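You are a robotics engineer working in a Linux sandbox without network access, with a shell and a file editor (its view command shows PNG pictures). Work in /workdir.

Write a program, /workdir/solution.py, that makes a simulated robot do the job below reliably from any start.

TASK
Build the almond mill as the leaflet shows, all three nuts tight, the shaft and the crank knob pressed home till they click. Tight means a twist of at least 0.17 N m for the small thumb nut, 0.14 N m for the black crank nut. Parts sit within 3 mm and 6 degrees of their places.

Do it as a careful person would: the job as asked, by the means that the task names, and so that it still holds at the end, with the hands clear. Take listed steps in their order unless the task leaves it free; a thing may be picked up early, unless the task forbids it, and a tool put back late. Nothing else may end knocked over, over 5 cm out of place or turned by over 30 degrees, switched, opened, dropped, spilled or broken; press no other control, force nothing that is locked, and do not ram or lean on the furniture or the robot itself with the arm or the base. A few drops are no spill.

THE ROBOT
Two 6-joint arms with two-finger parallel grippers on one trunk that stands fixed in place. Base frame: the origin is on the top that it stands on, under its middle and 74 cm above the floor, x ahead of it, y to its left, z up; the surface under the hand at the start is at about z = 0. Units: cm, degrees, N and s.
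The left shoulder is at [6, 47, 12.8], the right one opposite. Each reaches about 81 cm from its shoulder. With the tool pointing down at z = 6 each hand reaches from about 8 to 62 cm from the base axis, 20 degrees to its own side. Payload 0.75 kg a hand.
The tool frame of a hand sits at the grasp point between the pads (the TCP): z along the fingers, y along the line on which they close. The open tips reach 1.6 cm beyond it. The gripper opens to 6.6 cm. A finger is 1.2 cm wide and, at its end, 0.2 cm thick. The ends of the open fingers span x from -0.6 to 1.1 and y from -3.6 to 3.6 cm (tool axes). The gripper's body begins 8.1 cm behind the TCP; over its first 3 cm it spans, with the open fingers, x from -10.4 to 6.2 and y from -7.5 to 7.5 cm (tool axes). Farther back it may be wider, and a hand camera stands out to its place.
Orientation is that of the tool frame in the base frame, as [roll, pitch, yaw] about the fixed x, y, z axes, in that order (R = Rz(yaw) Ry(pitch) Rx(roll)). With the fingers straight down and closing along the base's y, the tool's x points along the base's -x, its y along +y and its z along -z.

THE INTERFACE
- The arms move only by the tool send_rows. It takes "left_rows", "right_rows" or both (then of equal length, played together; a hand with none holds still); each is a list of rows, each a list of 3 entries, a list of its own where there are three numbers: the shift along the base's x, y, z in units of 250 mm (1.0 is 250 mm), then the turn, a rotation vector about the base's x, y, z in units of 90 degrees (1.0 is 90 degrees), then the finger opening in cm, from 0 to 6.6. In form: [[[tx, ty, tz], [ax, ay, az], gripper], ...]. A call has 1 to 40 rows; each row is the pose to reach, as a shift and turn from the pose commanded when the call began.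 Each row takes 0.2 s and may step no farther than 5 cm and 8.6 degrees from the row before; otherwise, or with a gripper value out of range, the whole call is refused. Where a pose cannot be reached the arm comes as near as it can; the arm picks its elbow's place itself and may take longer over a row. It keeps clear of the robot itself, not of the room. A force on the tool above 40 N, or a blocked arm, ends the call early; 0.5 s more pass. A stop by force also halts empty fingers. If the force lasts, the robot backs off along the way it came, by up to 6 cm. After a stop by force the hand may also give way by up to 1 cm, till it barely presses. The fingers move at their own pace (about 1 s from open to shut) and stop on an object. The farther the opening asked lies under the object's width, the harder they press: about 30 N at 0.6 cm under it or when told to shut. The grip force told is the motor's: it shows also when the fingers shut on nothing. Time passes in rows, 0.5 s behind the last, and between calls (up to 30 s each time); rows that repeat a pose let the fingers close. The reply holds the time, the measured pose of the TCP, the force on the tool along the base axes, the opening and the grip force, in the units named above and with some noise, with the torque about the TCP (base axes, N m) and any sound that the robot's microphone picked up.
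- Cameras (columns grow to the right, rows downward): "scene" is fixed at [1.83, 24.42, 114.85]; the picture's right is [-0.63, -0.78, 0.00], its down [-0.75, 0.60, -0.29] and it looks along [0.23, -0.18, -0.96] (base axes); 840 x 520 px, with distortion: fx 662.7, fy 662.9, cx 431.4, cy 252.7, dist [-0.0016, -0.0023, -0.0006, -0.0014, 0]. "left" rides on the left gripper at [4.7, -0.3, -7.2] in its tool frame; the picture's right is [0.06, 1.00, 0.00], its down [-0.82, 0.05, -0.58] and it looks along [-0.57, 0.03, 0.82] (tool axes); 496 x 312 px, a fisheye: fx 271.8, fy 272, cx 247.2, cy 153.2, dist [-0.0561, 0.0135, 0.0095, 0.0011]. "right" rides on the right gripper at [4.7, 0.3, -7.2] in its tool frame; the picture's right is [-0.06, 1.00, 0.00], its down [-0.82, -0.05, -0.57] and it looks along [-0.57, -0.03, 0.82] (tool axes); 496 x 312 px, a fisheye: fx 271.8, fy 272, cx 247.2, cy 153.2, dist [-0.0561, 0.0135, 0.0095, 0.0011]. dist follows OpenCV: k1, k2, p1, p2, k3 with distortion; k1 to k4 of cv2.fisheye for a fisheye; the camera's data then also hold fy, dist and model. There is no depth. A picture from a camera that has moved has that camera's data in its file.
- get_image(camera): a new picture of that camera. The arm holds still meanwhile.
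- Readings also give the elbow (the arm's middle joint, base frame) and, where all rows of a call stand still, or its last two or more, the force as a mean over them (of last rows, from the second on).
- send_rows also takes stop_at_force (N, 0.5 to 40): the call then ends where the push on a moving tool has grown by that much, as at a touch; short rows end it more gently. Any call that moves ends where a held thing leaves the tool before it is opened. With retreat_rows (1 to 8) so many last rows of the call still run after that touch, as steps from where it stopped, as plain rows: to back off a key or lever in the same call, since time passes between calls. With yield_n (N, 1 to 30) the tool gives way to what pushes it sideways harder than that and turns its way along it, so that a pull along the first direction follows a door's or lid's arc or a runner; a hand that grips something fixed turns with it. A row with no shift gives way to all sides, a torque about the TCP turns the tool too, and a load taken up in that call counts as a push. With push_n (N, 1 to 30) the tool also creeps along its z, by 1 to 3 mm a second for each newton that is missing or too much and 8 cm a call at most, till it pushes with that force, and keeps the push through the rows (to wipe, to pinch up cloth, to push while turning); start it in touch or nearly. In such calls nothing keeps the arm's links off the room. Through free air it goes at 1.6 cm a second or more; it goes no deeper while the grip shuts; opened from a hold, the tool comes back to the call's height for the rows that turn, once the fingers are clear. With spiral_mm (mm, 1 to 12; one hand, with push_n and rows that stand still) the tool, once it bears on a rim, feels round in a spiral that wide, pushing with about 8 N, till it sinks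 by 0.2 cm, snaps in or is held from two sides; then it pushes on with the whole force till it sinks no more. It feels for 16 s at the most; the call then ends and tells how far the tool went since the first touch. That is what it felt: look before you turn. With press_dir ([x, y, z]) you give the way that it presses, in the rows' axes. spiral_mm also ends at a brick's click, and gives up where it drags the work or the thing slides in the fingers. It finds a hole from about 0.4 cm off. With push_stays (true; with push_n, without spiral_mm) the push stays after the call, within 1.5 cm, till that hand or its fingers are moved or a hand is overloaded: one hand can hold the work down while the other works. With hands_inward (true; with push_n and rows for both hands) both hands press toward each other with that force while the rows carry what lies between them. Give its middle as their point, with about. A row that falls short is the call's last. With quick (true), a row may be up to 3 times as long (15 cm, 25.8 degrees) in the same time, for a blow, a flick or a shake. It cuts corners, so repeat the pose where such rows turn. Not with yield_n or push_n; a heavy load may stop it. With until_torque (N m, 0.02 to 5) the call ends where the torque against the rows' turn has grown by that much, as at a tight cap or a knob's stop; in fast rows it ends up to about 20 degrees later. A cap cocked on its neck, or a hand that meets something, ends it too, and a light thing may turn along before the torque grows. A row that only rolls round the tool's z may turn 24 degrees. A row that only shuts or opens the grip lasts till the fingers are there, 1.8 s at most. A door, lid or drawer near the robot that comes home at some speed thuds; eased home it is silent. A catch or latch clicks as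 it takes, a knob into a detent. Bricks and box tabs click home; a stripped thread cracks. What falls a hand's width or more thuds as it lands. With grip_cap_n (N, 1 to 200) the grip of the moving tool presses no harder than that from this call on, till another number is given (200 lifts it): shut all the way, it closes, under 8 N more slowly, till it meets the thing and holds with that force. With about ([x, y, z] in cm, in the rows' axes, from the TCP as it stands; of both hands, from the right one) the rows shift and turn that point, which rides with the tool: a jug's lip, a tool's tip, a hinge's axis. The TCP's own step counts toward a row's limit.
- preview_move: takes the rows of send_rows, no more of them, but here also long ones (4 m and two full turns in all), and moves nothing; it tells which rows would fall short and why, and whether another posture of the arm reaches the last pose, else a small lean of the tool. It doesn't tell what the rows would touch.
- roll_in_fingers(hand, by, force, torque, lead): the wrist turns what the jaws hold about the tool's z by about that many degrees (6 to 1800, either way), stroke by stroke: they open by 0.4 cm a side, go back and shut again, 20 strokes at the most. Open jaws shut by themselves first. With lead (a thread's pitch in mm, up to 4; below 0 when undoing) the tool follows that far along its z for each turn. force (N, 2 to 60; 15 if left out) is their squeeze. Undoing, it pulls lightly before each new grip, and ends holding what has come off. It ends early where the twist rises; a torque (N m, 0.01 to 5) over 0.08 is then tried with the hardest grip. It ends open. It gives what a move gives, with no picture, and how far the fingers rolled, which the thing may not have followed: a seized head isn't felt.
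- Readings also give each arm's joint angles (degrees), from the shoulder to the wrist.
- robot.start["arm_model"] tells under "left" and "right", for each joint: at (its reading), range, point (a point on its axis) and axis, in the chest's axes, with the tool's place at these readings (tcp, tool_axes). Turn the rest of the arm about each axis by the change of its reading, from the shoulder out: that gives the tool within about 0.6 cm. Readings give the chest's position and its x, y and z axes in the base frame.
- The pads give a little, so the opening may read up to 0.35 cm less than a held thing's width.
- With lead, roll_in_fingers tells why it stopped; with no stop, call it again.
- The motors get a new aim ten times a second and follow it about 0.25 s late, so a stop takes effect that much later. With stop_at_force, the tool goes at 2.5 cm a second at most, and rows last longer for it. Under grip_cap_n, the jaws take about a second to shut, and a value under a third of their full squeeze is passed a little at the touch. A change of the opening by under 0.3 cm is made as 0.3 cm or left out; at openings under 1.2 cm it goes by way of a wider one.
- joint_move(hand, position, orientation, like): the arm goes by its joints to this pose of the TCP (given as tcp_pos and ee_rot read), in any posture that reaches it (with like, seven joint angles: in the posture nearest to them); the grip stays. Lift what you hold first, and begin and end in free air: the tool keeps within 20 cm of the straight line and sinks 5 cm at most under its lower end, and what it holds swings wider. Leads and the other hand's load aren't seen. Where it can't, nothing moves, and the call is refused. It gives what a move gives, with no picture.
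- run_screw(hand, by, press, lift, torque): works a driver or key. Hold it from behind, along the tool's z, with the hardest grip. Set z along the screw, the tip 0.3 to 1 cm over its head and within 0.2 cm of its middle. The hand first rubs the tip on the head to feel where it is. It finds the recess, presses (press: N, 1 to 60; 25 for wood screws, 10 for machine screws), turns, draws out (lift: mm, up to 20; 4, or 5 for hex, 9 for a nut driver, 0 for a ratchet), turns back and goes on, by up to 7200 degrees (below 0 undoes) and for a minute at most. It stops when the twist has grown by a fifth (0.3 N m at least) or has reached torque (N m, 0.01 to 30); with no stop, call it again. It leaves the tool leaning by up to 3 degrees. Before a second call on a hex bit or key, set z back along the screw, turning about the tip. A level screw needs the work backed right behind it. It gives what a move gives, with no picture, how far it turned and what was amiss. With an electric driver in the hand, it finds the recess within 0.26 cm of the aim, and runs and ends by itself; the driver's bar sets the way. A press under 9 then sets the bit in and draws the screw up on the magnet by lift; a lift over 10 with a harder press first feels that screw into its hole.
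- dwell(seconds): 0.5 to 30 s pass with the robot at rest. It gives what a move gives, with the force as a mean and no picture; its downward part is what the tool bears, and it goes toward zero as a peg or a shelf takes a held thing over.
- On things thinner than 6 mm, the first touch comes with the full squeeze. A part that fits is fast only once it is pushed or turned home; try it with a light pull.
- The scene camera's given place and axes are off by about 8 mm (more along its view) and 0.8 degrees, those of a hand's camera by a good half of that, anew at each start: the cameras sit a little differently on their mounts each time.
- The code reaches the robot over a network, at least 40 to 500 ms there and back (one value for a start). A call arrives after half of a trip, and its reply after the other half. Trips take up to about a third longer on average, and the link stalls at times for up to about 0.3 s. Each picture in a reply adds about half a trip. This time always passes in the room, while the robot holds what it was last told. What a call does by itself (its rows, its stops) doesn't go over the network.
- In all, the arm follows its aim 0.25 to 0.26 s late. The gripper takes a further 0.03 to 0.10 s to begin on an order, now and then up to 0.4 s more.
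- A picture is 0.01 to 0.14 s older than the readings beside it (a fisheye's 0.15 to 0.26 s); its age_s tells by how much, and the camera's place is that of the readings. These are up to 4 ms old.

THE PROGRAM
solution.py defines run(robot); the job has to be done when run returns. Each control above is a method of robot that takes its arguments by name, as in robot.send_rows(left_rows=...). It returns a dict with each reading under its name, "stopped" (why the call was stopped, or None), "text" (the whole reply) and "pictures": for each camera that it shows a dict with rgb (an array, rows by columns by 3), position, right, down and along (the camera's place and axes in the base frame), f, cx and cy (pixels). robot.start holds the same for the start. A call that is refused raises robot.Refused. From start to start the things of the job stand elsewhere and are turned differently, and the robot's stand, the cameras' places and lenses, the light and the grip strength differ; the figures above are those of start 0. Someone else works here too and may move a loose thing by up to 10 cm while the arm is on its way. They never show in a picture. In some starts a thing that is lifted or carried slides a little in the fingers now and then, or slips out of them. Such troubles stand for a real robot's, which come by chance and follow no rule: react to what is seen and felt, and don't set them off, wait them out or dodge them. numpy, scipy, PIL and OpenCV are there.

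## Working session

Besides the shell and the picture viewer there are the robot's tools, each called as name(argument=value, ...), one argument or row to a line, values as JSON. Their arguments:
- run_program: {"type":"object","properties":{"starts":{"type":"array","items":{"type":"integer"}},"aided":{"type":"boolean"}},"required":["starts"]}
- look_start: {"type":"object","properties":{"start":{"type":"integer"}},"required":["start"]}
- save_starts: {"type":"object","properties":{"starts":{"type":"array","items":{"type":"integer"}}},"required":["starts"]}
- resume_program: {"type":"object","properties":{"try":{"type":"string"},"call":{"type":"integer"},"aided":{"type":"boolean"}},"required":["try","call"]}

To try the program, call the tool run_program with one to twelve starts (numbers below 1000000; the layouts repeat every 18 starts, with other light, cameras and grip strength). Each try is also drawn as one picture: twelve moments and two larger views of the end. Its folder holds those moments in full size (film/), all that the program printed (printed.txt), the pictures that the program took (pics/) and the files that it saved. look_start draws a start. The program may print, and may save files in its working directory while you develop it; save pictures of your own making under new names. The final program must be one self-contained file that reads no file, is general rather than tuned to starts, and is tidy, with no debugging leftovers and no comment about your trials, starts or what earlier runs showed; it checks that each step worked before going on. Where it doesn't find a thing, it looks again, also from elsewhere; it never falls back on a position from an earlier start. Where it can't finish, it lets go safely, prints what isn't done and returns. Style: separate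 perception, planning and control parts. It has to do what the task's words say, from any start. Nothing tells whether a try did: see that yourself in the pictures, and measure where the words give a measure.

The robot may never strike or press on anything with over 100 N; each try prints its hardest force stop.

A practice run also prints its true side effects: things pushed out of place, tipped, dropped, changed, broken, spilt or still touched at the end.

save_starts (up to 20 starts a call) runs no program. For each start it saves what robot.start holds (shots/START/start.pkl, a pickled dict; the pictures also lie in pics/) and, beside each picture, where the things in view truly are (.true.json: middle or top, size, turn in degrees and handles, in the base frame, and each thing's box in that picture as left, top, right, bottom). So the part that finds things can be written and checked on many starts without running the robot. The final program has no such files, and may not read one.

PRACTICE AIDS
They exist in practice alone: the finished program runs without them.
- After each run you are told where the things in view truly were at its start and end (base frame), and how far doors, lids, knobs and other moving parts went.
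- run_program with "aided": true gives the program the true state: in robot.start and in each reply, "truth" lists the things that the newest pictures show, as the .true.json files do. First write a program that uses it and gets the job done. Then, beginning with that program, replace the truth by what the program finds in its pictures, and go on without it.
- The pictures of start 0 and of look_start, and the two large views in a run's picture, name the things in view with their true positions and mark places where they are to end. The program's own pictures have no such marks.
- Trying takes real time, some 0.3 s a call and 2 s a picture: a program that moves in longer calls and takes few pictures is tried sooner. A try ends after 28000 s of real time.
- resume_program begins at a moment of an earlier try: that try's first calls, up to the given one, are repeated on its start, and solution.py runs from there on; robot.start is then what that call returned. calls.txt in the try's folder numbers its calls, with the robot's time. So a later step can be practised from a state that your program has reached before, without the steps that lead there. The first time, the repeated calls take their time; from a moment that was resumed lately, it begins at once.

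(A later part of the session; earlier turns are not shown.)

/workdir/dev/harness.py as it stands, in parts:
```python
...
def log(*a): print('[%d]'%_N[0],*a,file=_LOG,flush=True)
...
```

```bash
cd /workdir/dev; cat > lg.sh <<'E'
#!/bin/bash
# lg.sh run_start pattern [from to] [width]
awk -F'[][]' -v a=${3:-0} -v b=${4:-99999} '$2>=a && $2<=b' /workdir/runs/${1%_*}_start${1#*_}/log.txt | grep -aE "$2" | sed -E 's/  +/ /g; s/\[ /[/g; s/ \]/]/g; s/([^0-9])0\./\1./g' | cut -c1-${5:-170}
E
chmod +x lg.sh; ./lg.sh 026_1 '\] [A-Z=]' 45 | grep -v 'CHECK\|SEEN'
```

```text
[45] BASE [.802, .769] [27.99 13.28 4.6] yaw -73.7 tilt .2 ([27.8, 12.8, 4.5], -75.0, 0)
[45] ===== side panel left cost .2 tilt 0 spot False
[46] . send l 23 t 122.8 [32.67, 13.8, 13.15] F [-3.9, 4.8, -1.0] Tz .06 w 6.59 .1
[48] . send l 7 t 124.9 [34.22, 9.66, 14.68] F [-5.4, 7.9, -2.2] Tz -.03 w 6.59 .1
[49] TRACK mill base sup .84 1010 [.02 -.01 -.03] [.09 .03 .04] [28.01 13.26 4.57] yaw -73.7 tilt .2 ([27.8, 12.8, 4.5], -75.0, 0)
[49] MOUTH sup .90 250 [. -.01 -.]
[50] . send l 9 t 127.7 [40.77, 21.54, 9.62] F [5.7, -5.2, -.7] Tz .03 w 6.59 .0
[52] . send l 7 t 129.9 [40.36, 26.11, 7.32] F [-1.7, .9, 1.7] Tz .07 w 2.11 .1
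[53] . send l 4 t 131.3 [40.54, 26.17, 5.97] F [1.6, .1, 2.8] Tz -.01 w 2.11 .0
[53] go .70 lag .07 miss [.03 -.02 .] dq [.11 .06 -.24 -.11 .35 .17] F [1.6 .1 2.8]
[54] . send l 3 t 132.5 [40.47, 26.17, 5.53] F [.2, -.1, 1.4] Tz -.06 w 2.11 .1
[54] go .35 lag -.02 miss [.02 .05 .05] dq [-.01 -.01 .07 -.01 .01 -.06] F [.2 -.1 1.4]
[55] . send l 3 t 133.6 [40.55, 26.11, 5.21] F [.3, .1, 2.5] Tz -.05 w 2.11 .1
[55] go .00 lag .01 miss [-.04 -.03 -.05] dq [-.02 .12 -.19 -.02 .14 .05] F [.3 .1 2.5]
[56] NEAR sup .88 [.02 -.01 -.02]
[57] . send l 2 {'grip_cap_n': 200} t 135.2 [40.54, 26.08, 5.18] F [.8, -.8, 4.1] Tz -.03 w .67 32.7
[58] . send l 1 t 136.0 [40.54, 26.08, 5.18] F [1.3, .4, 5.2] Tz -.02 w .67 33.1
[59] GRIPPED side panel w .67 sup .80 153 moved [.01 .02 .] d [.08 .01 -.01] rot [.02 .04 -.03]
[60] . send l 5 t 137.8 [40.38, 26.25, 8.4] F [.5, .6, -3.9] Tz -.09 w .67 33.0
[60] go 3.50 lag -.28 miss [.18 .15 -.04] dq [.06 -.02 .61 .1 -.39 .06] F [.5 .6 -3.9]
[61] . send l 15 t 141.3 [32.63, 13.61, 14.17] F [.0, .5, 2.1] Tz -.08 w .67 32.9
[62] HELD side panel w .67 sup [.9 .9 .9] 153 same [-. -. .] slid .02 swung -.2 [33.01 14.61 11.63] yaw 105.9 tilt .4 ([32.7, 14.0, 11.7], -75.0, 1)
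[63] . send l 4 t 143.0 [32.69, 13.7, 12.42] F [.8, -.6, 2.5] Tz .01 w .67 32.8
[63] go 6.00 lag -.16 miss [.02 .05 -.14] dq [. .3 -.13 -.08 .19 .16] F [.8 -.6 2.5]
[64] . send l 3 t 144.2 [32.62, 13.84, 12.02] F [-1.8, 2.3, .3] Tz -.06 w .67 33.0
[64] go 5.65 lag -.21 miss [.18 .07 .04] dq [-. -.06 .5 .02 -.21 -.04] F [-1.8 2.3 .3]
[65] . send l 3 t 145.3 [32.77, 13.73, 11.97] F [-1.1, 3.5, 1.3] Tz -.05 w .67 33.0
[65] go 5.30 lag .09 miss [. -.07 .] dq [.02 -.25 .19 .12 -.25 -.02] F [-1.1 3.5 1.3]
[66] . send l 3 t 146.5 [32.83, 13.56, 11.46] F [-1.0, 2.4, 2.9] Tz .01 w .67 32.8
[66] go 4.75 lag .13 miss [-.17 -.07 .03] dq [-.04 -.07 -.15 .06 -.2 -.09] F [-1. 2.4 2.9]
[67] . send l 3 t 147.7 [32.77, 13.6, 11.35] F [-1.0, 1.4, 3.0] Tz -.02 w .67 33.1
[67] go 4.63 lag .14 miss [-.09 -. -.04] dq [.02 .01 -.3 -.11 .22 .09] F [-1. 1.4 3.]
[68] . send l 3 t 148.9 [32.78, 13.61, 11.33] F [-1.4, 2.3, 4.7] Tz -.03 w .67 33.4
[68] go 4.52 lag .23 miss [-.08 -.01 -.04] dq [.02 -.05 -.38 -.08 .35 .08] F [-1.4 2.3 4.7]
[68] TAP 0 False h -.25 [-.08 -.01 -.04]
[69] . send l 3 t 150.1 [32.86, 13.56, 11.58] F [.7, -.1, -4.7] Tz -.05 w .67 33.0
[69] go 5.20 lag -.20 miss [-.15 -.08 -.04] dq [.04 .54 -.39 -.05 .01 .09] F [.7 -.1 -4.7]
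[70] . send l 3 t 151.2 [32.88, 13.45, 11.44] F [-.4, 1.3, 3.8] Tz -.04 w .67 32.9
[70] go 4.65 lag .21 miss [-.26 -.11 -.01] dq [-.03 . -.41 .04 -.1 -.03] F [-.4 1.3 3.8]
[70] TAP 1 False h -.14 [-.3 -.08 -.01]
[71] . send l 3 t 152.4 [32.83, 13.51, 11.68] F [.9, .8, -3.0] Tz -.01 w .67 32.5
[71] go 5.20 lag -.10 miss [-.17 -.07 .09] dq [-. .39 -.38 -.02 -.01 -.09] F [.9 .8 -3.]
[72] . send l 3 t 153.6 [32.94, 13.56, 11.47] F [.4, -.9, 3.7] Tz -.1 w .67 32.4
[72] go 4.65 lag .24 miss [-.2 -.12 -.03] dq [-.02 -.1 -.32 .11 -.08 -.03] F [.4 -.9 3.7]
[72] TAP 2 False h -.11 [-.2 -.19 -.03]
[73] . send l 3 t 154.8 [32.91, 13.57, 11.65] F [.9, -.3, -2.8] Tz -.03 w .67 33.5
[73] go 5.20 lag -.13 miss [-.17 -.08 .] dq [.02 .41 -.35 -.03 -.06 .02] F [.9 -.3 -2.8]
[74] . send l 3 t 155.9 [32.85, 13.51, 11.49] F [2.2, -1.1, 5.5] Tz -.08 w .67 33.6
[74] go 4.65 lag .26 miss [-.25 -.13 .06] dq [-.02 .11 -.68 .08 .23 -.11] F [2.2 -1.1 5.5]
[74] TAP 3 False h -.09 [-.2 -.06 .06]
[75] . send l 3 t 157.1 [32.82, 13.55, 11.7] F [3.2, -2.8, -3.2] Tz -.06 w .67 33.0
[75] go 5.21 lag -.09 miss [-.21 -.11 .06] dq [. .38 -.39 .03 -.11 -.07] F [3.2 -2.8 -3.2]
[76] . send l 3 t 158.3 [32.93, 13.45, 11.48] F [-1.5, 2.7, 3.2] Tz -.06 w .67 32.9
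[76] go 4.66 lag .24 miss [-.21 -.11 -.04] dq [.03 .11 -.64 -.01 .3 .07] F [-1.5 2.7 3.2]
[76] TAP 4 False h -.10 [-.31 -.13 -.04]
[77] . send l 3 t 159.5 [32.9, 13.52, 11.67] F [.7, .0, -4.1] Tz -.02 w .67 32.6
[77] go 5.20 lag -.11 miss [-.12 -.09 .06] dq [.03 .46 -.47 .04 .18 -.05] F [.7 . -4.1]
[78] . send l 3 t 160.7 [32.8, 13.63, 11.34] F [1.1, -.5, 3.3] Tz -.03 w .67 33.0
[78] go 4.65 lag .11 miss [-.16 .01 -.07] dq [-.06 .03 -.26 -.08 .03 .04] F [1.1 -.5 3.3]
[79] . send l 3 t 161.8 [32.79, 13.68, 11.17] F [.0, -.9, 2.5] Tz -.04 w .67 32.7
[79] go 4.51 lag .08 miss [-.1 .01 -.07] dq [.03 .01 -.17 -.18 .04 .16] F [. -.9 2.5]
[80] . send l 3 t 163.0 [32.8, 13.66, 11.0] F [-.1, .3, 2.2] Tz -.02 w .67 33.1
[80] go 4.34 lag .08 miss [-.12 . -.1] dq [-.05 .05 -.23 -.03 .06 .06] F [-.1 .3 2.2]
[80] TAP 5 True h -.58 [-.02 -.06 -.1]
[81] HELD side panel w .67 sup [.89 .88 .89] 153 same [-. . -.] slid -.02 swung -.5 [33.17 14.71 8.47] yaw 106.2 tilt .4 ([32.9, 14.1, 8.6], -75.0, 1)
[82] . send l 3 t 164.5 [32.81, 13.67, 10.15] F [-1.2, 1.3, 1.5] Tz -.04 w .67 33.1
[82] go 3.52 lag .05 miss [-.1 -.01 -.] dq [.02 .12 -.27 -.12 .13 .06] F [-1.2 1.3 1.5]
[83] . send l 3 t 165.7 [32.83, 13.68, 9.41] F [.0, 1.7, 3.3] Tz .01 w .67 33.5
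[83] go 2.67 lag .16 miss [-.06 -.03 -.01] dq [.03 -.08 -.2 -.04 .16 .05] F [. 1.7 3.3]
[84] . send l 3 t 166.8 [32.81, 13.69, 9.16] F [-.2, .9, 3.1] Tz -.05 w .67 33.0
[84] go 2.48 lag .10 miss [-.01 . -.01] dq [-.01 -.02 -.17 .01 .25 -.01] F [-.2 .9 3.1]
[85] . send l 3 t 168.0 [32.81, 13.69, 8.37] F [-.4, 1.3, 3.7] Tz -.01 w .67 32.9
[85] go 1.68 lag .11 miss [-.01 -. -.01] dq [. -.1 -.08 -.01 .13 .01] F [-.4 1.3 3.7]
[86] . send l 3 t 169.2 [32.81, 13.65, 7.59] F [-1.0, 1.8, 3.5] Tz -.04 w .67 32.9
[86] go .89 lag .12 miss [-.03 .01 -.11] dq [-.04 -. -.25 -. .32 .08] F [-1. 1.8 3.5]
[87] . send l 3 t 170.3 [32.82, 13.67, 7.32] F [-.3, .3, 3.7] Tz -.03 w .67 33.1
[87] go .66 lag .08 miss [. -.01 -.06] dq [.03 .01 -.19 -.03 .27 .1] F [-.3 .3 3.7]
[88] . send l 3 t 171.5 [32.83, 13.66, 6.98] F [-1.1, 1.4, 2.6] Tz .02 w .67 33.2
[88] go .30 lag .10 miss [-.01 -.01 -.03] dq [. .01 -.24 .01 .33 .03] F [-1.1 1.4 2.6]
[89] . send l 3 t 172.7 [32.8, 13.67, 6.72] F [-1.4, 1.5, 2.4] Tz -.03 w .67 33.1
[89] go .05 lag .09 miss [.01 .02 -.02] dq [-.02 -.03 -.16 .01 .29 -.01] F [-1.4 1.5 2.4]
[90] . send l 3 t 173.9 [32.81, 13.66, 6.49] F [.7, .3, 5.5] Tz -.04 w .67 33.1
[90] go -.21 lag .12 miss [-.01 . -.01] dq [. -.09 -.12 -.02 .2 .02] F [.7 .3 5.5]
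[91] . send l 3 t 175.0 [32.81, 13.66, 6.48] F [-.3, .7, 10.5] Tz -.02 w .67 33.8
[91] go -.44 lag .34 miss [-.01 -. -.01] dq [. -.33 -.21 -.01 .44 .01] F [-.3 .7 10.5]
[91] BOTTOM [-.03 -.07 -.13 -.1]
[92] . send l 2 t 177.1 [32.89, 13.63, 6.45] F [.8, -1.8, 1.4] Tz -.04 w 1.68 .1
[93] . send l 5 t 178.6 [32.94, 13.63, 8.66] F [.5, -.5, -3.3] Tz -.03 w 1.68 .0
[93] go 2.50 lag -.29 miss [-. -.05 -.01] dq [.01 .47 -.14 .09 -.02 -.01] F [.5 -.5 -3.3]
[94] . send l 7 t 180.6 [32.87, 13.73, 12.75] F [1.2, -.4, -3.2] Tz -.07 w 6.59 .0
[96] . send l 7 t 182.7 [34.35, 9.44, 14.74] F [-5.1, 7.4, -1.9] Tz -.07 w 6.59 .0
[97] TRACK mill base sup .85 905 [.02 -.01 .04] [.06 . .1] [28.02 13.24 4.6] yaw -73.6 tilt .2 ([27.8, 12.8, 4.5], -75.0, 0)
[97] PLACED side panel sup .94 139 [.02 .07 -.16] [-.04 -.01 -.08] [33.1 14.74 4.09] yaw -73.6 tilt .2 ([33.0, 14.1, 4.1], -75.0, 0)
[97] ===== side panel left cost .3 tilt 0 spot False
[98] . send l 18 t 187.4 [29.17, 7.47, 12.95] F [5.8, -8.1, .0] Tz -.07 w 6.59 .1
[100] . send l 7 t 189.5 [33.34, 9.04, 14.81] F [-4.9, 6.6, -2.0] Tz .09 w 6.59 .0
[101] TRACK mill base sup .84 1031 [-.02 .01 .] [-.26 .04 -.15] [28. 13.27 4.6] yaw -73.7 tilt .3 ([27.8, 12.8, 4.5], -75.0, 0)
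[101] MOUTH sup .86 252 [.01 . -.]
[102] . send l 20 t 194.6 [44.88, 21.61, 9.93] F [.2, -.4, 2.7] Tz .03 w 6.59 .0
[104] . send l 7 t 196.8 [44.48, 26.21, 7.26] F [.6, -.6, 2.4] Tz -.05 w 2.11 .0
[105] . send l 4 t 198.1 [44.42, 26.21, 5.84] F [1.2, -1.2, 3.0] Tz .02 w 2.11 .1
[105] go .70 lag -.08 miss [-.01 .15 .09] dq [-. .08 .04 -.19 .19 -.01] F [1.2 -1.2 3.]
[106] . send l 3 t 199.3 [44.46, 26.26, 5.5] F [-.9, 1.3, 1.5] Tz -.04 w 2.11 .1
[106] go .35 lag -.07 miss [.05 .09 .] dq [. -.05 .23 .01 -.09 -.] F [-.9 1.3 1.5]
[107] . send l 3 t 200.5 [44.5, 26.24, 5.12] F [-.9, .6, 2.2] Tz -.05 w 2.11 .1
[107] go .00 lag -.10 miss [.04 .06 .1] dq [. .15 -.03 .01 .14 -.1] F [-.9 .6 2.2]
[108] NEAR sup .89 [.01 . -.01]
[109] . send l 2 {'grip_cap_n': 200} t 201.9 [44.57, 26.21, 5.12] F [1.0, -.8, 2.9] Tz -.06 w .67 33.3
[110] . send l 1 t 202.6 [44.57, 26.2, 5.12] F [1.3, .1, 3.9] Tz -.05 w .67 32.8
[111] GRIPPED side panel w .67 sup .86 155 moved [-.02 .04 -.] d [-.01 .02 -.09] rot [-.03 -.09 -.12]
[112] . send l 5 t 204.4 [44.59, 26.24, 8.39] F [.7, .0, -3.6] Tz -.04 w .67 32.9
[112] go 3.50 lag -.23 miss [.06 -.02 -.03] dq [.03 .41 -.18 .1 .12 .02] F [.7 . -3.6]
[113] . send l 24 t 209.8 [29.16, 7.53, 14.26] F [1.0, -.4, 2.5] Tz -.07 w .67 33.1
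[114] HELD side panel w .67 sup [.92 .92 .92] 155 same [-. .01 .] slid .02 swung -.3 [29.53 8.18 11.79] yaw -163.9 tilt .7 ([29.2, 7.7, 11.8], 15.0, 1)
[115] . send l 4 t 211.5 [29.18, 7.55, 12.61] F [.9, -.5, 2.3] Tz -.03 w .67 33.4
[115] go 6.00 lag .03 miss [-.04 .05 -.07] dq [-.06 -.05 .02 .17 -.16 -.03] F [.9 -.5 2.3]
[116] . send l 3 t 212.7 [29.17, 7.57, 12.22] F [-.5, 1.1, 1.7] Tz -.06 w .67 33.4
[116] go 5.65 lag -.01 miss [-.03 . .04] dq [. . .02 .07 -.05 -.05] F [-.5 1.1 1.7]
[117] . send l 3 t 213.9 [29.18, 7.54, 11.87] F [1.1, .1, 1.7] Tz -.08 w .67 32.6
[117] go 5.30 lag -.01 miss [-.03 .02 .04] dq [-.01 . .02 .07 -.09 -.07] F [1.1 .1 1.7]
[118] . send l 3 t 215.1 [29.16, 7.5, 11.27] F [-.1, .1, 2.5] Tz -.06 w .67 32.7
[118] go 4.75 lag -.06 miss [.01 .03 .08] dq [-.01 .08 -. -.04 -.08 -.07] F [-.1 .1 2.5]
[119] . send l 3 t 216.2 [29.13, 7.53, 10.99] F [-.5, -.4, 1.7] Tz -.03 w .67 33.5
[119] go 4.44 lag -.03 miss [.03 -.01 -.02] dq [-.01 -.07 .17 -.04 -.17 .02] F [-.5 -.4 1.7]
[119] TAP 0 True h -.59 [.03 -.01 -.02]
[120] HELD side panel w .67 sup [.91 .9 .91] 155 same [-. -.01 .] slid .03 swung -.2 [29.49 8.19 8.52] yaw -163.9 tilt .5 ([29.2, 7.7, 8.6], 15.0, 0)
[121] . send l 3 t 217.7 [29.12, 7.51, 10.13] F [.7, -1.2, 2.4] Tz -.03 w .67 33.2
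[121] go 3.51 lag .04 miss [.05 .01 .02] dq [.01 -.16 .18 -.15 -.18 .03] F [.7 -1.2 2.4]
[122] . send l 3 t 218.9 [29.13, 7.48, 9.24] F [.2, -.5, 2.3] Tz -.04 w .67 32.6
[122] go 2.65 lag .01 miss [.02 .03 .03] dq [-.01 -.1 .14 -.05 -.21 -.03] F [.2 -.5 2.3]
[123] . send l 3 t 220.1 [29.12, 7.47, 8.22] F [-1.8, 1.0, 2.2] Tz -.01 w .67 32.7
[123] go 1.76 lag -.12 miss [.02 .01 -.07] dq [-.02 .04 .17 -.02 -.26 .06] F [-1.8 1. 2.2]
[124] . send l 3 t 221.3 [29.14, 7.43, 7.31] F [.7, .6, 2.8] Tz -.02 w .67 33.3
[124] go .74 lag -.01 miss [. .03 -.02] dq [-.01 .11 -.16 -.01 .11 .01] F [.7 .6 2.8]
[125] . send l 3 t 222.5 [29.14, 7.45, 6.91] F [.4, .3, 1.9] Tz .01 w .67 33.7
[125] go .30 lag .03 miss [-.01 . .] dq [.01 -.02 -.03 -. .05 .01] F [.4 .3 1.9]
[126] . send l 3 t 223.6 [29.14, 7.44, 6.53] F [.2, -.2, 2.4] Tz -.02 w .67 32.9
[126] go -.02 lag -.03 miss [-. .01 .01] dq [-.01 .03 . .02 -.04 -.02] F [.2 -.2 2.4]
[127] . send l 3 t 224.8 [29.15, 7.44, 6.48] F [-.4, -.1, 10.0] Tz .02 w .67 33.2
[127] go -.40 lag .30 miss [-.01 .01 .] dq [.01 -.2 -.29 .01 .5 -.] F [-.4 -.1 10.]
[127] BOTTOM [.03 .05 -.01 -.1]
[128] . send l 2 t 226.8 [29.07, 7.46, 6.5] F [.1, -.6, -.2] Tz .03 w 1.68 .0
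[129] . send l 5 t 228.4 [29.09, 7.43, 8.66] F [1.8, -1.9, -3.7] Tz -.04 w 1.68 .0
[129] go 2.50 lag -.34 miss [-.01 .05 .14] dq [.02 .42 . -.06 -.27 -.1] F [1.8 -1.9 -3.7]
[130] . send l 7 t 230.4 [29.15, 7.42, 12.66] F [-.1, -.6, -5.0] Tz .1 w 6.58 .1
[132] . send l 7 t 232.5 [33.41, 8.93, 14.73] F [-4.5, 5.3, -1.5] Tz .1 w 6.58 .0
[133] TRACK mill base sup .84 924 [. -. .01] [-.14 .14 .01] [28.02 13.28 4.61] yaw -73.7 tilt .5 ([27.8, 12.8, 4.5], -75.0, 0)
[133] PLACED side panel sup .94 143 [-.01 .02 -.22] [.03 -.15 -.01] [29.5 8.19 4.13] yaw 16.3 tilt .5 ([29.2, 7.8, 4.1], 15.0, 0)
[133] ===== side panel left cost .3 tilt 0 spot False
[134] . send l 9 t 235.6 [26.43, 17.78, 13.09] F [5.1, -4.7, .4] Tz -.03 w 6.58 .1
[136] . send l 7 t 237.7 [30.49, 19.32, 14.55] F [-4.7, 4.5, -1.9] Tz .06 w 6.58 .0
[137] TRACK mill base sup .81 712 [-.01 .06 -.03] [.23 .08 -.08] [28.02 13.32 4.58] yaw -73.8 tilt .5 ([27.8, 12.8, 4.5], -75.0, 0)
[137] MOUTH sup .84 235 [-.01 -.02 -.]
[138] . send l 20 t 242.9 [48.88, 21.69, 8.37] F [-.2, -.8, 2.4] Tz .06 w 6.58 .0
[140] . send l 6 t 244.8 [48.54, 26.15, 6.89] F [8.5, -6.2, -.9] Tz .06 w 2.1 .0
[141] . send l 3 t 246.0 [48.58, 26.22, 6.09] F [2.7, -.5, 2.5] Tz -.08 w 2.1 .0
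[141] go .70 lag .15 miss [-.01 -.07 -.06] dq [.02 -.19 .02 .03 -.08 .07] F [2.7 -.5 2.5]
[142] . send l 3 t 247.2 [48.51, 26.21, 5.87] F [1.1, -1.3, 2.7] Tz -.06 w 2.1 .0
[142] go .35 lag .28 miss [-.03 . -.12] dq [-.01 -.49 .26 -.04 -.16 .13] F [1.1 -1.3 2.7]
[143] . send l 3 t 248.4 [48.55, 26.21, 5.26] F [1.1, .3, 3.0] Tz -.03 w 2.1 .0
[143] go .00 lag .02 miss [-. -.01 -.06] dq [-.02 -.02 . .04 -.01 .03] F [1.1 .3 3.]
[144] NEAR sup .86 [-. -.03 -.07]
[145] . send l 2 {'grip_cap_n': 200} t 250.0 [48.52, 26.19, 5.24] F [.8, -.2, 3.4] Tz .02 w .67 32.5
[146] . send l 1 t 250.8 [48.52, 26.19, 5.24] F [-.3, -.9, 3.7] Tz -.04 w .67 33.2
[147] GRIPPED side panel w .67 sup .79 152 moved [. -.03 -.] d [.01 -. .07] rot [.06 -.04 -.05]
[148] . send l 5 t 252.6 [48.45, 26.27, 8.26] F [.8, -.4, -3.6] Tz -.09 w .67 33.0
[148] go 3.50 lag -.48 miss [.11 .09 -.02] dq [.02 .62 -.07 .1 .17 .01] F [.8 -.4 -3.6]
[149] . send l 24 t 258.0 [26.37, 17.71, 14.16] F [.1, -.9, 3.1] Tz -.08 w .67 33.5
[150] HELD side panel w .67 sup [.82 .73 .84] 152 same [-. .02 .] slid .05 swung -.9 [26.54 18.32 11.59] yaw -164.2 tilt .7 ([26.4, 17.9, 11.7], 15.0, 0)
[151] . send l 4 t 259.6 [26.31, 17.83, 12.59] F [1.1, -.6, 3.3] Tz -.08 w .67 32.8
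[151] go 6.00 lag -.06 miss [.09 -.04 .03] dq [-.03 -.01 .12 -.12 -.02 -.02] F [1.1 -.6 3.3]
[152] . send l 3 t 260.8 [26.35, 17.79, 12.29] F [1.2, .7, 2.2] Tz -.07 w .67 32.9
[152] go 5.65 lag -.01 miss [.06 .01 .03] dq [.01 -.02 .04 -.16 -.02 .04] F [1.2 .7 2.2]
[153] . send l 3 t 262.0 [26.46, 17.79, 11.92] F [1.2, -1.0, 1.8] Tz .0 w .67 33.4
[153] go 5.30 lag -.03 miss [-.06 .01 .24] dq [-.02 .22 -.22 .16 .19 -.31] F [1.2 -1. 1.8]
[154] . send l 3 t 263.1 [26.44, 17.78, 11.46] F [1.5, -.1, 1.9] Tz -.05 w .67 32.7
[154] go 4.75 lag .06 miss [-.04 .01 .08] dq [.01 .02 -.15 .05 .16 -.08] F [1.5 -.1 1.9]
[155] . send l 3 t 264.3 [26.39, 17.77, 11.3] F [-.1, .3, 3.1] Tz -.05 w .67 33.4
[155] go 4.56 lag .09 miss [.01 .01 -.02] dq [-.08 -.07 -.1 .08 .15 -.09] F [-.1 .3 3.1]
< truncated lines 181-332 >
... lag .19 miss [.2 .08 -.03] dq [.01 .05 -.45 .05 .08 .02] F [1.8 -1.1 -2.4]
[249] . send l 7 t 390.3 [27.7, 12.3, 13.82] F [.6, -.9, 2.9] Tz -.02 w 6.58 .1
[251] . send l 7 t 392.4 [25.52, 8.39, 15.06] F [-2.5, 7.6, -2.4] Tz -.07 w 6.58 .0
[252] TRACK mill base sup .70 78 [.01 -.02 -.13] [-.01 -.01 .03] [28. 13.27 4.47] yaw -73.7 tilt .6 ([27.8, 12.8, 4.5], -75.0, 0)
[252] PLACED green deck plate sup .77 1124 [.08 -.03 .11] [.12 -.51 .01] [28.03 13.27 7.57] yaw -73.7 tilt .6 ([27.8, 12.7, 7.7], 105.0, 0)
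[252] ===== small thumb nut left cost .0 tilt 0 spot False
[253] . send l 13 t 396.4 [34.32, 8.67, 12.6] F [-6.4, 6.8, -1.8] Tz -.08 w 6.58 .0
[255] . send l 7 t 398.6 [36.86, 5.07, 14.04] F [-6.7, 9.6, -2.9] Tz -.04 w 6.58 .0
[256] TRACK green deck plate sup .82 275 [.01 -.12 .08] [.06 .1 .03] [28.05 13.15 7.65] yaw -73.6 tilt .7 ([27.8, 12.7, 7.7], 105.0, 0)
[256] MOUTH sup .83 50 [-.01 .01 .]
[257] . send l 15 t 402.7 [7.71, 10.42, 6.66] F [.5, -1.0, 1.9] Tz -.02 w 6.58 .0
[258] RIVAL brass bush .61
[259] . send l 6 t 404.6 [7.43, 14.75, 4.25] F [.0, -.9, 2.3] Tz .07 w 4.08 .1
[260] . send l 4 t 406.0 [7.55, 14.82, 2.76] F [.9, .1, 3.7] Tz .04 w 4.08 .1
[260] go .70 lag -.11 miss [.02 .05 .12] dq [-.03 .3 -.14 .12 .23 -.22] F [.9 .1 3.7]
[261] . send l 3 t 407.2 [7.53, 14.84, 2.51] F [.9, 1.1, 1.8] Tz .07 w 4.08 .1
[261] go .35 lag -.01 miss [-. .06 .12] dq [-.04 -.05 .1 .07 -.02 -.2] F [.9 1.1 1.8]
[262] . send l 3 t 408.4 [7.53, 14.77, 2.27] F [.0, -1.4, 3.2] Tz .02 w 4.08 .1
[262] go .00 lag .10 miss [-. -.02 -.19] dq [-.01 -.06 -.16 -.01 .3 .18] F [. -1.4 3.2]
[263] NEAR sup .71 [-.02 -.12 -.01]
[264] . send l 2 {'grip_cap_n': 200} t 409.9 [7.52, 14.77, 2.25] F [2.0, .5, 4.9] Tz .05 w 2.38 33.0
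[265] . send l 1 t 410.7 [7.52, 14.77, 2.25] F [1.4, .2, 4.9] Tz .1 w 2.38 33.3
[266] GRIPPED small thumb nut w 2.38 sup .74 102 moved [-.02 . -.] d [-.12 -. .08] rot [.27 -.2 -.19]
[267] . send l 5 t 412.6 [7.56, 14.81, 5.56] F [.2, -.8, -5.5] Tz .02 w 2.38 32.8
[267] go 3.50 lag -.19 miss [.06 .04 .24] dq [.08 .23 .16 .04 -.29 -.17] F [.2 -.8 -5.5]
[268] . send l 19 t 417.1 [34.37, 8.73, 13.77] F [-.6, -.6, 2.5] Tz .04 w 2.38 32.9
[269] HELD small thumb nut w 2.38 sup [.68 .7 .68] 102 same [. . .] slid .02 swung -.1 [34.96 9.41 12.17] yaw 31.4 tilt .6 ([34.5, 8.9, 12.4], 122.0, 0)
[270] . send l 4 t 418.8 [34.32, 8.74, 12.19] F [.4, -.4, 1.7] Tz -.05 w 2.38 33.0
[270] go 2.40 lag -.03 miss [-.01 -.01 -.03] dq [-. -.05 .14 -.02 -.21 .03] F [.4 -.4 1.7]
[271] . send l 3 t 419.9 [34.26, 8.74, 11.78] F [-2.1, 2.3, .4] Tz .06 w 2.38 33.5
[271] go 2.05 lag -.09 miss [-.06 .03 -.11] dq [-.02 -.02 .21 -.12 -.18 .12] F [-2.1 2.3 .4]
[272] . send l 3 t 421.1 [34.25, 8.79, 11.38] F [-1.4, 1.6, .6] Tz -.02 w 2.38 32.9
[272] go 1.70 lag -.14 miss [-.04 .09 -.1] dq [.03 .13 .07 -.14 .14 .16] F [-1.4 1.6 .6]
[273] . send l 3 t 422.3 [34.35, 8.64, 11.05] F [-1.7, 2.1, 1.7] Tz -.05 w 2.38 32.8
[273] go 1.05 lag .18 miss [-.03 -.09 -.1] dq [-.01 .03 -.4 -.07 .28 .1] F [-1.7 2.1 1.7]
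[274] . send l 3 t 423.5 [34.39, 8.64, 10.92] F [.2, .0, 4.7] Tz -.01 w 2.38 33.1
[274] go .88 lag .22 miss [.01 -.11 -.12] dq [-. .04 -.5 .01 .35 .11] F [.2 . 4.7]
[275] . send l 3 t 424.6 [34.4, 8.66, 10.9] F [.7, -.2, 7.2] Tz -.04 w 2.38 32.9
[275] go .75 lag .33 miss [.03 -.1 -.14] dq [-.02 .04 -.71 .1 .66 .09] F [.7 -.2 7.2]
[275] TAP 0 False h -.32 [.03 -.1 -.14]
[276] . send l 3 t 425.8 [34.43, 8.66, 11.3] F [.2, .9, -3.5] Tz -.04 w 2.38 32.9
[276] go 1.60 lag -.12 miss [.06 -.11 .06] dq [.03 .51 -.59 .04 .37 -.04] F [.2 .9 -3.5]
[277] . send l 3 t 427.0 [34.4, 8.67, 10.91] F [2.1, -1.8, 6.0] Tz -.06 w 2.38 32.7
[277] go .95 lag .14 miss [.08 -.13 -.04] dq [-.02 -.03 -.22 .22 -.05 -.03] F [2.1 -1.8 6.]
[278] . send l 3 t 428.2 [34.39, 8.68, 10.9] F [1.6, -2.1, 7.5] Tz -.07 w 2.38 33.0
[278] go .74 lag .34 miss [.07 -.11 -.04] dq [-. -.15 -.43 .17 .27 -.01] F [1.6 -2.1 7.5]
[278] TAP 1 False h -.32 [.03 -.08 -.04]
[279] . send l 3 t 429.3 [34.42, 8.69, 11.23] F [1.2, -1.7, -3.0] Tz -.03 w 2.38 33.4
[279] go 1.60 lag -.19 miss [.1 -.11 .06] dq [.04 .48 -.4 .14 .12 -.05] F [1.2 -1.7 -3.]
[280] . send l 3 t 430.5 [34.46, 8.58, 11.03] F [1.7, -1.9, 7.0] Tz .0 w 2.38 32.9
[280] go .95 lag .26 miss [.03 -.14 .08] dq [-. -.07 -.38 .06 .13 -.1] F [1.7 -1.9 7.]
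[280] TAP 2 False h -.19 [.04 -.21 .08]
[281] . send l 3 t 431.7 [34.44, 8.61, 11.14] F [.8, -.7, -3.7] Tz -.03 w 2.38 32.9
[281] go 1.60 lag -.28 miss [.03 -.1 .06] dq [-.04 .46 -.19 .14 -.09 -.12] F [.8 -.7 -3.7]
[282] . send l 3 t 432.9 [34.4, 8.7, 10.92] F [-.3, 1.4, 1.4] Tz -.05 w 2.38 32.4
[282] go .95 lag .15 miss [-. -.13 .06] dq [.03 .06 -.39 -.09 .16 -.02] F [-.3 1.4 1.4]
[283] . send l 3 t 434.0 [34.36, 8.74, 10.85] F [1.7, -2.9, 1.8] Tz -.05 w 2.38 32.7
[283] go .75 lag .28 miss [-.01 -.08 .06] dq [-.01 -.18 -.25 -.03 .17 -.07] F [1.7 -2.9 1.8]
[283] TAP 3 False h -.37 [.04 -.01 .06]
[284] . send l 3 t 435.2 [34.39, 8.73, 11.17] F [.0, .0, -5.0] Tz -.06 w 2.38 32.9
[284] go 1.60 lag -.25 miss [. -.1 .06] dq [.02 .47 -.28 -.07 .03 -.02] F [. . -5.]
[285] . send l 3 t 436.4 [34.41, 8.57, 11.04] F [2.8, -3.7, 6.9] Tz -.06 w 2.38 33.3
[285] go .95 lag .27 miss [.09 -.18 .08] dq [-.06 -.05 -.44 .32 .1 -.21] F [2.8 -3.7 6.9]
[285] TAP 4 False h -.18 [-.01 -.19 .08]
[286] . send l 3 t 437.6 [34.4, 8.64, 11.18] F [-.1, .5, -4.6] Tz .08 w 2.38 33.4
[286] go 1.60 lag -.24 miss [.12 -.1 .08] dq [.04 .41 -.2 .18 -.11 -.07] F [-.1 .5 -4.6]
[287] . send l 3 t 438.7 [34.46, 8.58, 11.03] F [-1.1, 1.6, 5.5] Tz -.03 w 2.38 32.5
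[287] go .95 lag .26 miss [-.05 -.16 .06] dq [-.03 -.14 -.27 -.11 -.01 -.07] F [-1.1 1.6 5.5]
[287] TAP 5 False h -.19 [.05 -.22 .06]
[288] . send l 3 t 439.9 [34.53, 8.66, 11.26] F [-.5, -.4, -5.3] Tz -.03 w 2.38 32.9
[288] go 1.60 lag -.16 miss [.06 -.11 .02] dq [.04 .36 -.28 .01 -.01 .03] F [-.5 -.4 -5.3]
[289] . send l 3 t 441.1 [34.36, 8.75, 10.9] F [.5, -.9, 2.6] Tz -.1 w 2.38 32.6
[289] go .95 lag .13 miss [.08 -.11 .14] dq [-.06 .01 -.27 .31 .04 -.27] F [.5 -.9 2.6]
[290] . send l 3 t 442.3 [34.37, 8.72, 10.65] F [-.8, .6, 2.5] Tz -.04 w 2.38 33.3
[290] go .73 lag .10 miss [.07 -.14 .16] dq [.03 .08 -.33 .08 .02 -.16] F [-.8 .6 2.5]
[290] TAP 6 True h -.57 [.04 -.02 .16]
[291] . send l 3 t 443.4 [34.34, 8.75, 10.34] F [.5, .3, 7.9] Tz -.09 w 2.38 32.6
[291] go .30 lag .22 miss [.06 -.1 .07] dq [-.01 .01 -.44 .16 .31 -.12] F [.5 .3 7.9]
[292] . send l 3 t 444.6 [34.34, 8.75, 10.34] F [1.2, -.4, 8.9] Tz -.04 w 2.38 32.6
[292] go .17 lag .35 miss [.03 -.05 .03] dq [. -.06 -.6 .08 .66 -.06] F [1.2 -.4 8.9]
[292] BOTTOM [.03 .02 .07 .52]
[293] . send l 2 t 446.6 [34.38, 8.79, 10.34] F [1.0, -.7, .6] Tz -.02 w 3.58 .1
[294] . send l 8 t 448.9 [34.35, 8.76, 9.97] F [-3.6, 2.5, .7] Tz -.08 w 3.58 .1
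[295] . send l 2 {'grip_cap_n': 12} t 450.9 [34.36, 8.72, 9.91] F [.0, .3, 1.1] Tz .01 w 2.42 10.0
[296] . send l 5 t 452.4 [34.38, 8.71, 9.9] F [-.5, 1.5, .5] Tz .09 w 2.42 9.4
[297] . send l 5 t 454.0 [34.36, 8.69, 9.89] F [-1.0, -.2, 2.2] Tz .08 w 2.42 9.6
[298] . send l 5 t 455.6 [34.35, 8.71, 9.88] F [.8, -.7, 1.5] Tz .09 w 2.42 9.7
[299] . send l 2 t 456.8 [34.33, 8.7, 9.87] F [-.4, 1.5, .1] Tz .06 w 3.62 .0
[300] . send l 14 t 460.2 [34.31, 8.75, 9.84] F [.0, .1, .8] Tz -.09 w 3.62 .0
[301] . send l 2 {'grip_cap_n': 12} t 462.0 [34.35, 8.67, 9.83] F [-1.1, 1.0, -.2] Tz -.02 w 2.43 9.5
[302] . send l 5 t 463.6 [34.3, 8.71, 9.82] F [-1.6, 3.6, .2] Tz .11 w 2.43 9.8
[303] . send l 5 t 465.3 [34.36, 8.77, 9.81] F [-.4, 1.9, -.8] Tz .09 w 2.43 10.4
[304] . send l 5 t 466.8 [34.4, 8.71, 9.81] F [-1.0, 2.1, .3] Tz .07 w 2.43 9.2
[305] . send l 2 t 468.0 [34.35, 8.72, 9.8] F [.0, -.3, -.1] Tz .07 w 3.63 .1
[306] . send l 14 t 471.4 [34.33, 8.65, 9.72] F [2.8, -4.1, 1.5] Tz -.04 w 3.63 .1
[307] . send l 2 {'grip_cap_n': 12} t 473.3 [34.32, 8.81, 9.72] F [-3.3, 6.1, -1.2] Tz -.04 w 2.43 9.1
[308] . send l 5 t 474.9 [34.46, 8.73, 9.72] F [1.3, -.9, -.9] Tz .06 w 2.43 9.4
[309] . send l 5 t 476.5 [34.34, 8.66, 9.7] F [.7, -2.6, .3] Tz .08 w 2.43 9.9
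[310] . send l 5 t 478.1 [34.29, 8.74, 9.71] F [-2.5, 3.2, .3] Tz .11 w 2.43 10.4
[311] . send l 2 t 479.2 [34.32, 8.67, 9.68] F [2.1, -3.1, 1.0] Tz .06 w 3.65 .1
[312] . send l 14 t 482.6 [34.24, 8.69, 9.7] F [.6, .4, .4] Tz -.06 w 3.65 .0
[313] . send l 2 {'grip_cap_n': 12} t 484.4 [34.34, 8.81, 9.69] F [1.3, .3, 1.0] Tz -.03 w 2.43 10.0
[314] . send l 5 t 486.1 [34.44, 8.73, 9.69] F [2.2, -1.4, .8] Tz .11 w 2.43 9.8
[315] . send l 5 t 487.7 [34.36, 8.71, 9.69] F [1.1, -3.0, -.8] Tz .09 w 2.43 9.8
[316] . send l 5 t 489.3 [34.34, 8.74, 9.68] F [-.5, 1.1, -.3] Tz .08 w 2.43 9.9
[317] . send l 2 t 490.5 [34.25, 8.76, 9.68] F [-.9, 2.4, -.4] Tz .06 w 3.65 .0
[318] . send l 14 t 493.8 [34.29, 8.67, 9.68] F [.6, .1, -.1] Tz -.06 w 3.65 .1
[319] . send l 2 {'grip_cap_n': 12} t 495.6 [34.35, 8.74, 9.67] F [-1.2, 1.9, .2] Tz -.02 w 2.43 9.5
[320] . send l 5 t 497.2 [34.37, 8.73, 9.67] F [-.2, .8, -.7] Tz .1 w 2.43 10.3
[321] . send l 5 t 499.3 [34.36, 8.85, 9.68] F [1.4, .0, 1.3] Tz .1 w 2.37 10.3
[322] . send l 5 t 500.9 [34.46, 8.7, 9.66] F [.1, -.7, .2] Tz .09 w 2.37 10.1
[323] . send l 2 t 502.1 [34.4, 8.74, 9.65] F [-.3, 1.0, .7] Tz .08 w 3.57 .1
[324] . send l 14 t 505.5 [34.35, 8.72, 9.64] F [1.6, -1.6, 1.1] Tz -.09 w 3.57 .1
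[325] . send l 2 {'grip_cap_n': 12} t 507.4 [34.35, 8.78, 9.66] F [1.0, -1.4, 1.9] Tz -.01 w 2.38 9.8
[326] . send l 1 t 508.2 [34.37, 8.78, 9.66] F [2.6, -1.7, 1.8] Tz .08 w 2.38 9.5
[327] . send l 1 t 509.1 [34.38, 8.78, 9.65] F [-3.5, 4.7, .8] Tz .03 w 2.38 9.4
[328] . send l 1 t 509.9 [34.4, 8.77, 9.65] F [2.6, -2.0, 2.2] Tz .11 w 2.38 9.4
[329] . send l 1 t 510.6 [34.4, 8.77, 9.64] F [-3.2, 4.6, -.9] Tz .11 w 2.38 9.6
[330] . send l 1 t 511.5 [34.41, 8.76, 9.63] F [.0, .8, .0] Tz .11 w 2.38 9.9
[331] . send l 1 t 512.3 [34.41, 8.75, 9.63] F [-2.1, 3.7, -.2] Tz .09 w 2.38 10.2
[332] . send l 1 t 513.1 [34.41, 8.73, 9.63] F [1.4, -.1, -1.1] Tz .07 w 2.38 10.1
[333] . send l 1 t 514.0 [34.41, 8.68, 9.61] F [1.2, -1.4, .6] Tz .11 w 2.38 9.6
[334] . send l 1 t 514.9 [34.4, 8.67, 9.61] F [1.3, -1.7, -.7] Tz .11 w 2.38 9.7
[335] . send l 1 t 515.7 [34.39, 8.66, 9.61] F [-1.0, 3.8, .0] Tz .07 w 2.38 9.7
[336] . send l 1 t 516.5 [34.37, 8.66, 9.61] F [-.8, 1.0, -.4] Tz .12 w 2.38 9.7
[337] . send l 1 t 517.3 [34.36, 8.65, 9.61] F [-.7, 1.0, 1.8] Tz .11 w 2.38 10.2
[338] . send l 1 t 518.1 [34.36, 8.67, 9.62] F [.2, -.6, .6] Tz .12 w 2.38 10.1
[339] . send l 1 t 518.9 [34.35, 8.68, 9.62] F [-.1, -.6, .6] Tz .11 w 2.38 9.5
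[340] . send l 1 t 519.8 [34.34, 8.68, 9.62] F [.7, -.8, .0] Tz .11 w 2.38 9.6
[341] . send l 1 t 520.7 [34.33, 8.69, 9.61] F [2.8, -2.8, 1.1] Tz .07 w 2.38 9.7
[342] . send l 1 t 521.5 [34.33, 8.7, 9.61] F [1.8, -2.3, 1.5] Tz .04 w 2.38 9.5
[343] . send l 1 t 522.3 [34.33, 8.71, 9.61] F [.4, -.4, -.1] Tz .08 w 2.38 10.5
[344] . send l 1 t 523.0 [34.33, 8.72, 9.61] F [3.6, -5.1, 1.6] Tz .11 w 2.38 9.8
[345] . send l 2 t 524.2 [34.24, 8.81, 9.62] F [-2.1, 3.2, -1.4] Tz .04 w 3.58 .0
[346] . send l 13 t 527.4 [34.24, 8.68, 9.61] F [-1.9, 2.7, -1.2] Tz -.04 w 3.58 .0
[347] . send l 2 {'grip_cap_n': 12} t 529.2 [34.34, 8.79, 9.6] F [-2.9, 5.2, -.8] Tz -.05 w 2.43 9.5
[348] . send l 1 t 529.9 [34.36, 8.79, 9.59] F [2.5, -3.5, 2.6] Tz .09 w 2.43 9.3
[349] . send l 1 t 530.7 [34.37, 8.79, 9.59] F [1.2, .1, -.7] Tz .1 w 2.43 9.6
[350] . send l 1 t 531.5 [34.39, 8.78, 9.59] F [2.4, -1.8, 2.3] Tz .07 w 2.43 9.9
[351] . send l 1 t 532.3 [34.41, 8.75, 9.6] F [2.3, -1.9, .8] Tz .07 w 2.43 10.2
[352] . send l 1 t 533.0 [34.41, 8.74, 9.59] F [4.3, -5.9, 2.7] Tz .07 w 2.43 9.7
[353] . send l 1 t 533.9 [34.41, 8.73, 9.59] F [-.2, .2, -1.0] Tz .1 w 2.43 9.7
[354] . send l 1 t 534.7 [34.41, 8.72, 9.59] F [-.6, 1.5, -.2] Tz .07 w 2.43 10.1
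[355] . send l 1 t 535.5 [34.4, 8.71, 9.59] F [2.5, -1.2, -.4] Tz .11 w 2.43 9.8
[356] . send l 1 t 536.8 [34.33, 8.73, 9.61] F [-1.6, 1.8, -.2] Tz .09 w 2.43 9.8
[357] . send l 1 t 537.5 [34.34, 8.73, 9.61] F [3.6, -5.0, 2.7] Tz .05 w 2.43 10.1
[358] . send l 1 t 538.5 [34.35, 8.73, 9.6] F [2.5, -3.6, .5] Tz .0 w 2.42 9.5
[359] . send l 1 t 539.8 [34.35, 8.73, 9.59] F [-1.4, 2.4, -1.0] Tz .08 w 2.38 10.0
[360] . send l 1 t 540.6 [34.36, 8.74, 9.6] F [-.1, -1.0, -.1] Tz .11 w 2.38 10.1
[361] . send l 1 t 541.3 [34.37, 8.73, 9.59] F [3.4, -5.9, 2.4] Tz .11 w 2.38 9.8
[362] . send l 1 t 542.1 [34.37, 8.74, 9.59] F [-1.1, 1.5, .4] Tz .11 w 2.38 10.0
[363] . send l 1 t 543.1 [34.37, 8.73, 9.59] F [.1, .0, .7] Tz .13 w 2.38 9.8
[364] . send l 1 t 543.8 [34.38, 8.73, 9.59] F [-.3, 1.9, .6] Tz .08 w 2.37 9.4
[365] . send l 1 t 544.8 [34.38, 8.72, 9.58] F [-.3, .9, .2] Tz .11 w 2.38 10.3
[366] . send l 1 t 545.6 [34.38, 8.71, 9.58] F [.0, 2.1, -.1] Tz .1 w 2.38 9.7
[367] . send l 2 t 546.8 [34.28, 8.8, 9.57] F [-1.7, 1.8, -.6] Tz .1 w 3.58 .1
[368] . send l 13 t 549.9 [34.25, 8.77, 9.58] F [.0, .9, -.2] Tz -.1 w 3.58 .1
[369] . send l 2 {'grip_cap_n': 12} t 551.7 [34.36, 8.81, 9.56] F [3.6, -4.1, 3.3] Tz -.06 w 2.43 9.8
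[370] . send l 1 t 552.5 [34.38, 8.81, 9.55] F [.7, -2.7, 1.0] Tz .14 w 2.43 10.0
[371] . send l 1 t 553.3 [34.4, 8.81, 9.55] F [1.4, -1.5, .7] Tz .08 w 2.43 10.2
[372] . send l 1 t 554.2 [34.41, 8.78, 9.55] F [-.7, 1.0, .7] Tz .1 w 2.43 9.6
[373] . send l 1 t 555.0 [34.43, 8.76, 9.55] F [-.6, 1.2, .7] Tz .09 w 2.43 9.7
[374] . send l 1 t 555.9 [34.44, 8.75, 9.55] F [-.3, .3, .7] Tz .09 w 2.45 9.2
[375] . send l 1 t 556.7 [34.44, 8.73, 9.55] F [-.8, 1.7, .1] Tz .1 w 2.45 9.7
[376] . send l 1 t 557.4 [34.43, 8.72, 9.56] F [-2.0, 2.0, -1.4] Tz .07 w 2.43 9.6
[377] . send l 1 t 558.2 [34.42, 8.7, 9.56] F [-.3, 1.3, .5] Tz .07 w 2.43 10.0
[378] . send l 1 t 559.0 [34.34, 8.73, 9.57] F [1.0, -1.4, -.5] Tz .11 w 2.43 9.1
[379] . send l 1 t 559.8 [34.3, 8.78, 9.57] F [1.6, -2.4, .8] Tz .17 w 2.38 9.8
[380] . send l 1 t 560.5 [34.29, 8.81, 9.54] F [1.2, -1.1, 2.5] Tz .24 w 2.42 11.5
[381] . send l 1 t 561.3 [34.31, 9.11, 9.56] F [-1.4, 5.3, 1.2] Tz .21 w 2.37 9.3
[382] . send l 1 t 562.1 [34.35, 8.97, 9.56] F [-2.3, 4.2, -.6] Tz .2 w 2.38 10.9
[383] . send l 1 t 563.1 [34.52, 9.15, 9.56] F [1.3, 1.5, 3.1] Tz .18 w 2.34 10.1
[384] . send l 1 t 564.6 [34.77, 9.31, 9.51] F [.4, 3.9, -.2] Tz .08 w 2.22 10.6
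[385] . send l 1 t 565.9 [35.11, 9.37, 9.52] F [2.8, .3, .5] Tz .17 w 2.03 9.2
[386] . send l 1 t 567.2 [35.48, 9.31, 9.56] F [3.4, 3.0, -.7] Tz .17 w 1.74 9.4
[387] . send l 1 t 568.1 [35.86, 9.19, 9.64] F [6.7, .1, -.9] Tz .21 w 1.36 5.6
[388] . send l 1 t 570.0 [36.14, 9.38, 9.84] F [-.5, .3, .1] Tz -.01 w .0 25.7 stopped in row 1 (left hand): the held thing left the tool; the commanded pose is now the m
[388] SETBACK the left arm was stopped: stopped in row 1 (left hand): the held thing left the tool; the commanded pose is now the measured one
[389] . send l 25 t 571.3 [36.14, 9.49, 10.36] F [-.9, .8, -1.5] Tz -.01 w .0 26.1 stopped in row 1 (left hand): the held thing left the tool; the commanded pose is now t
```

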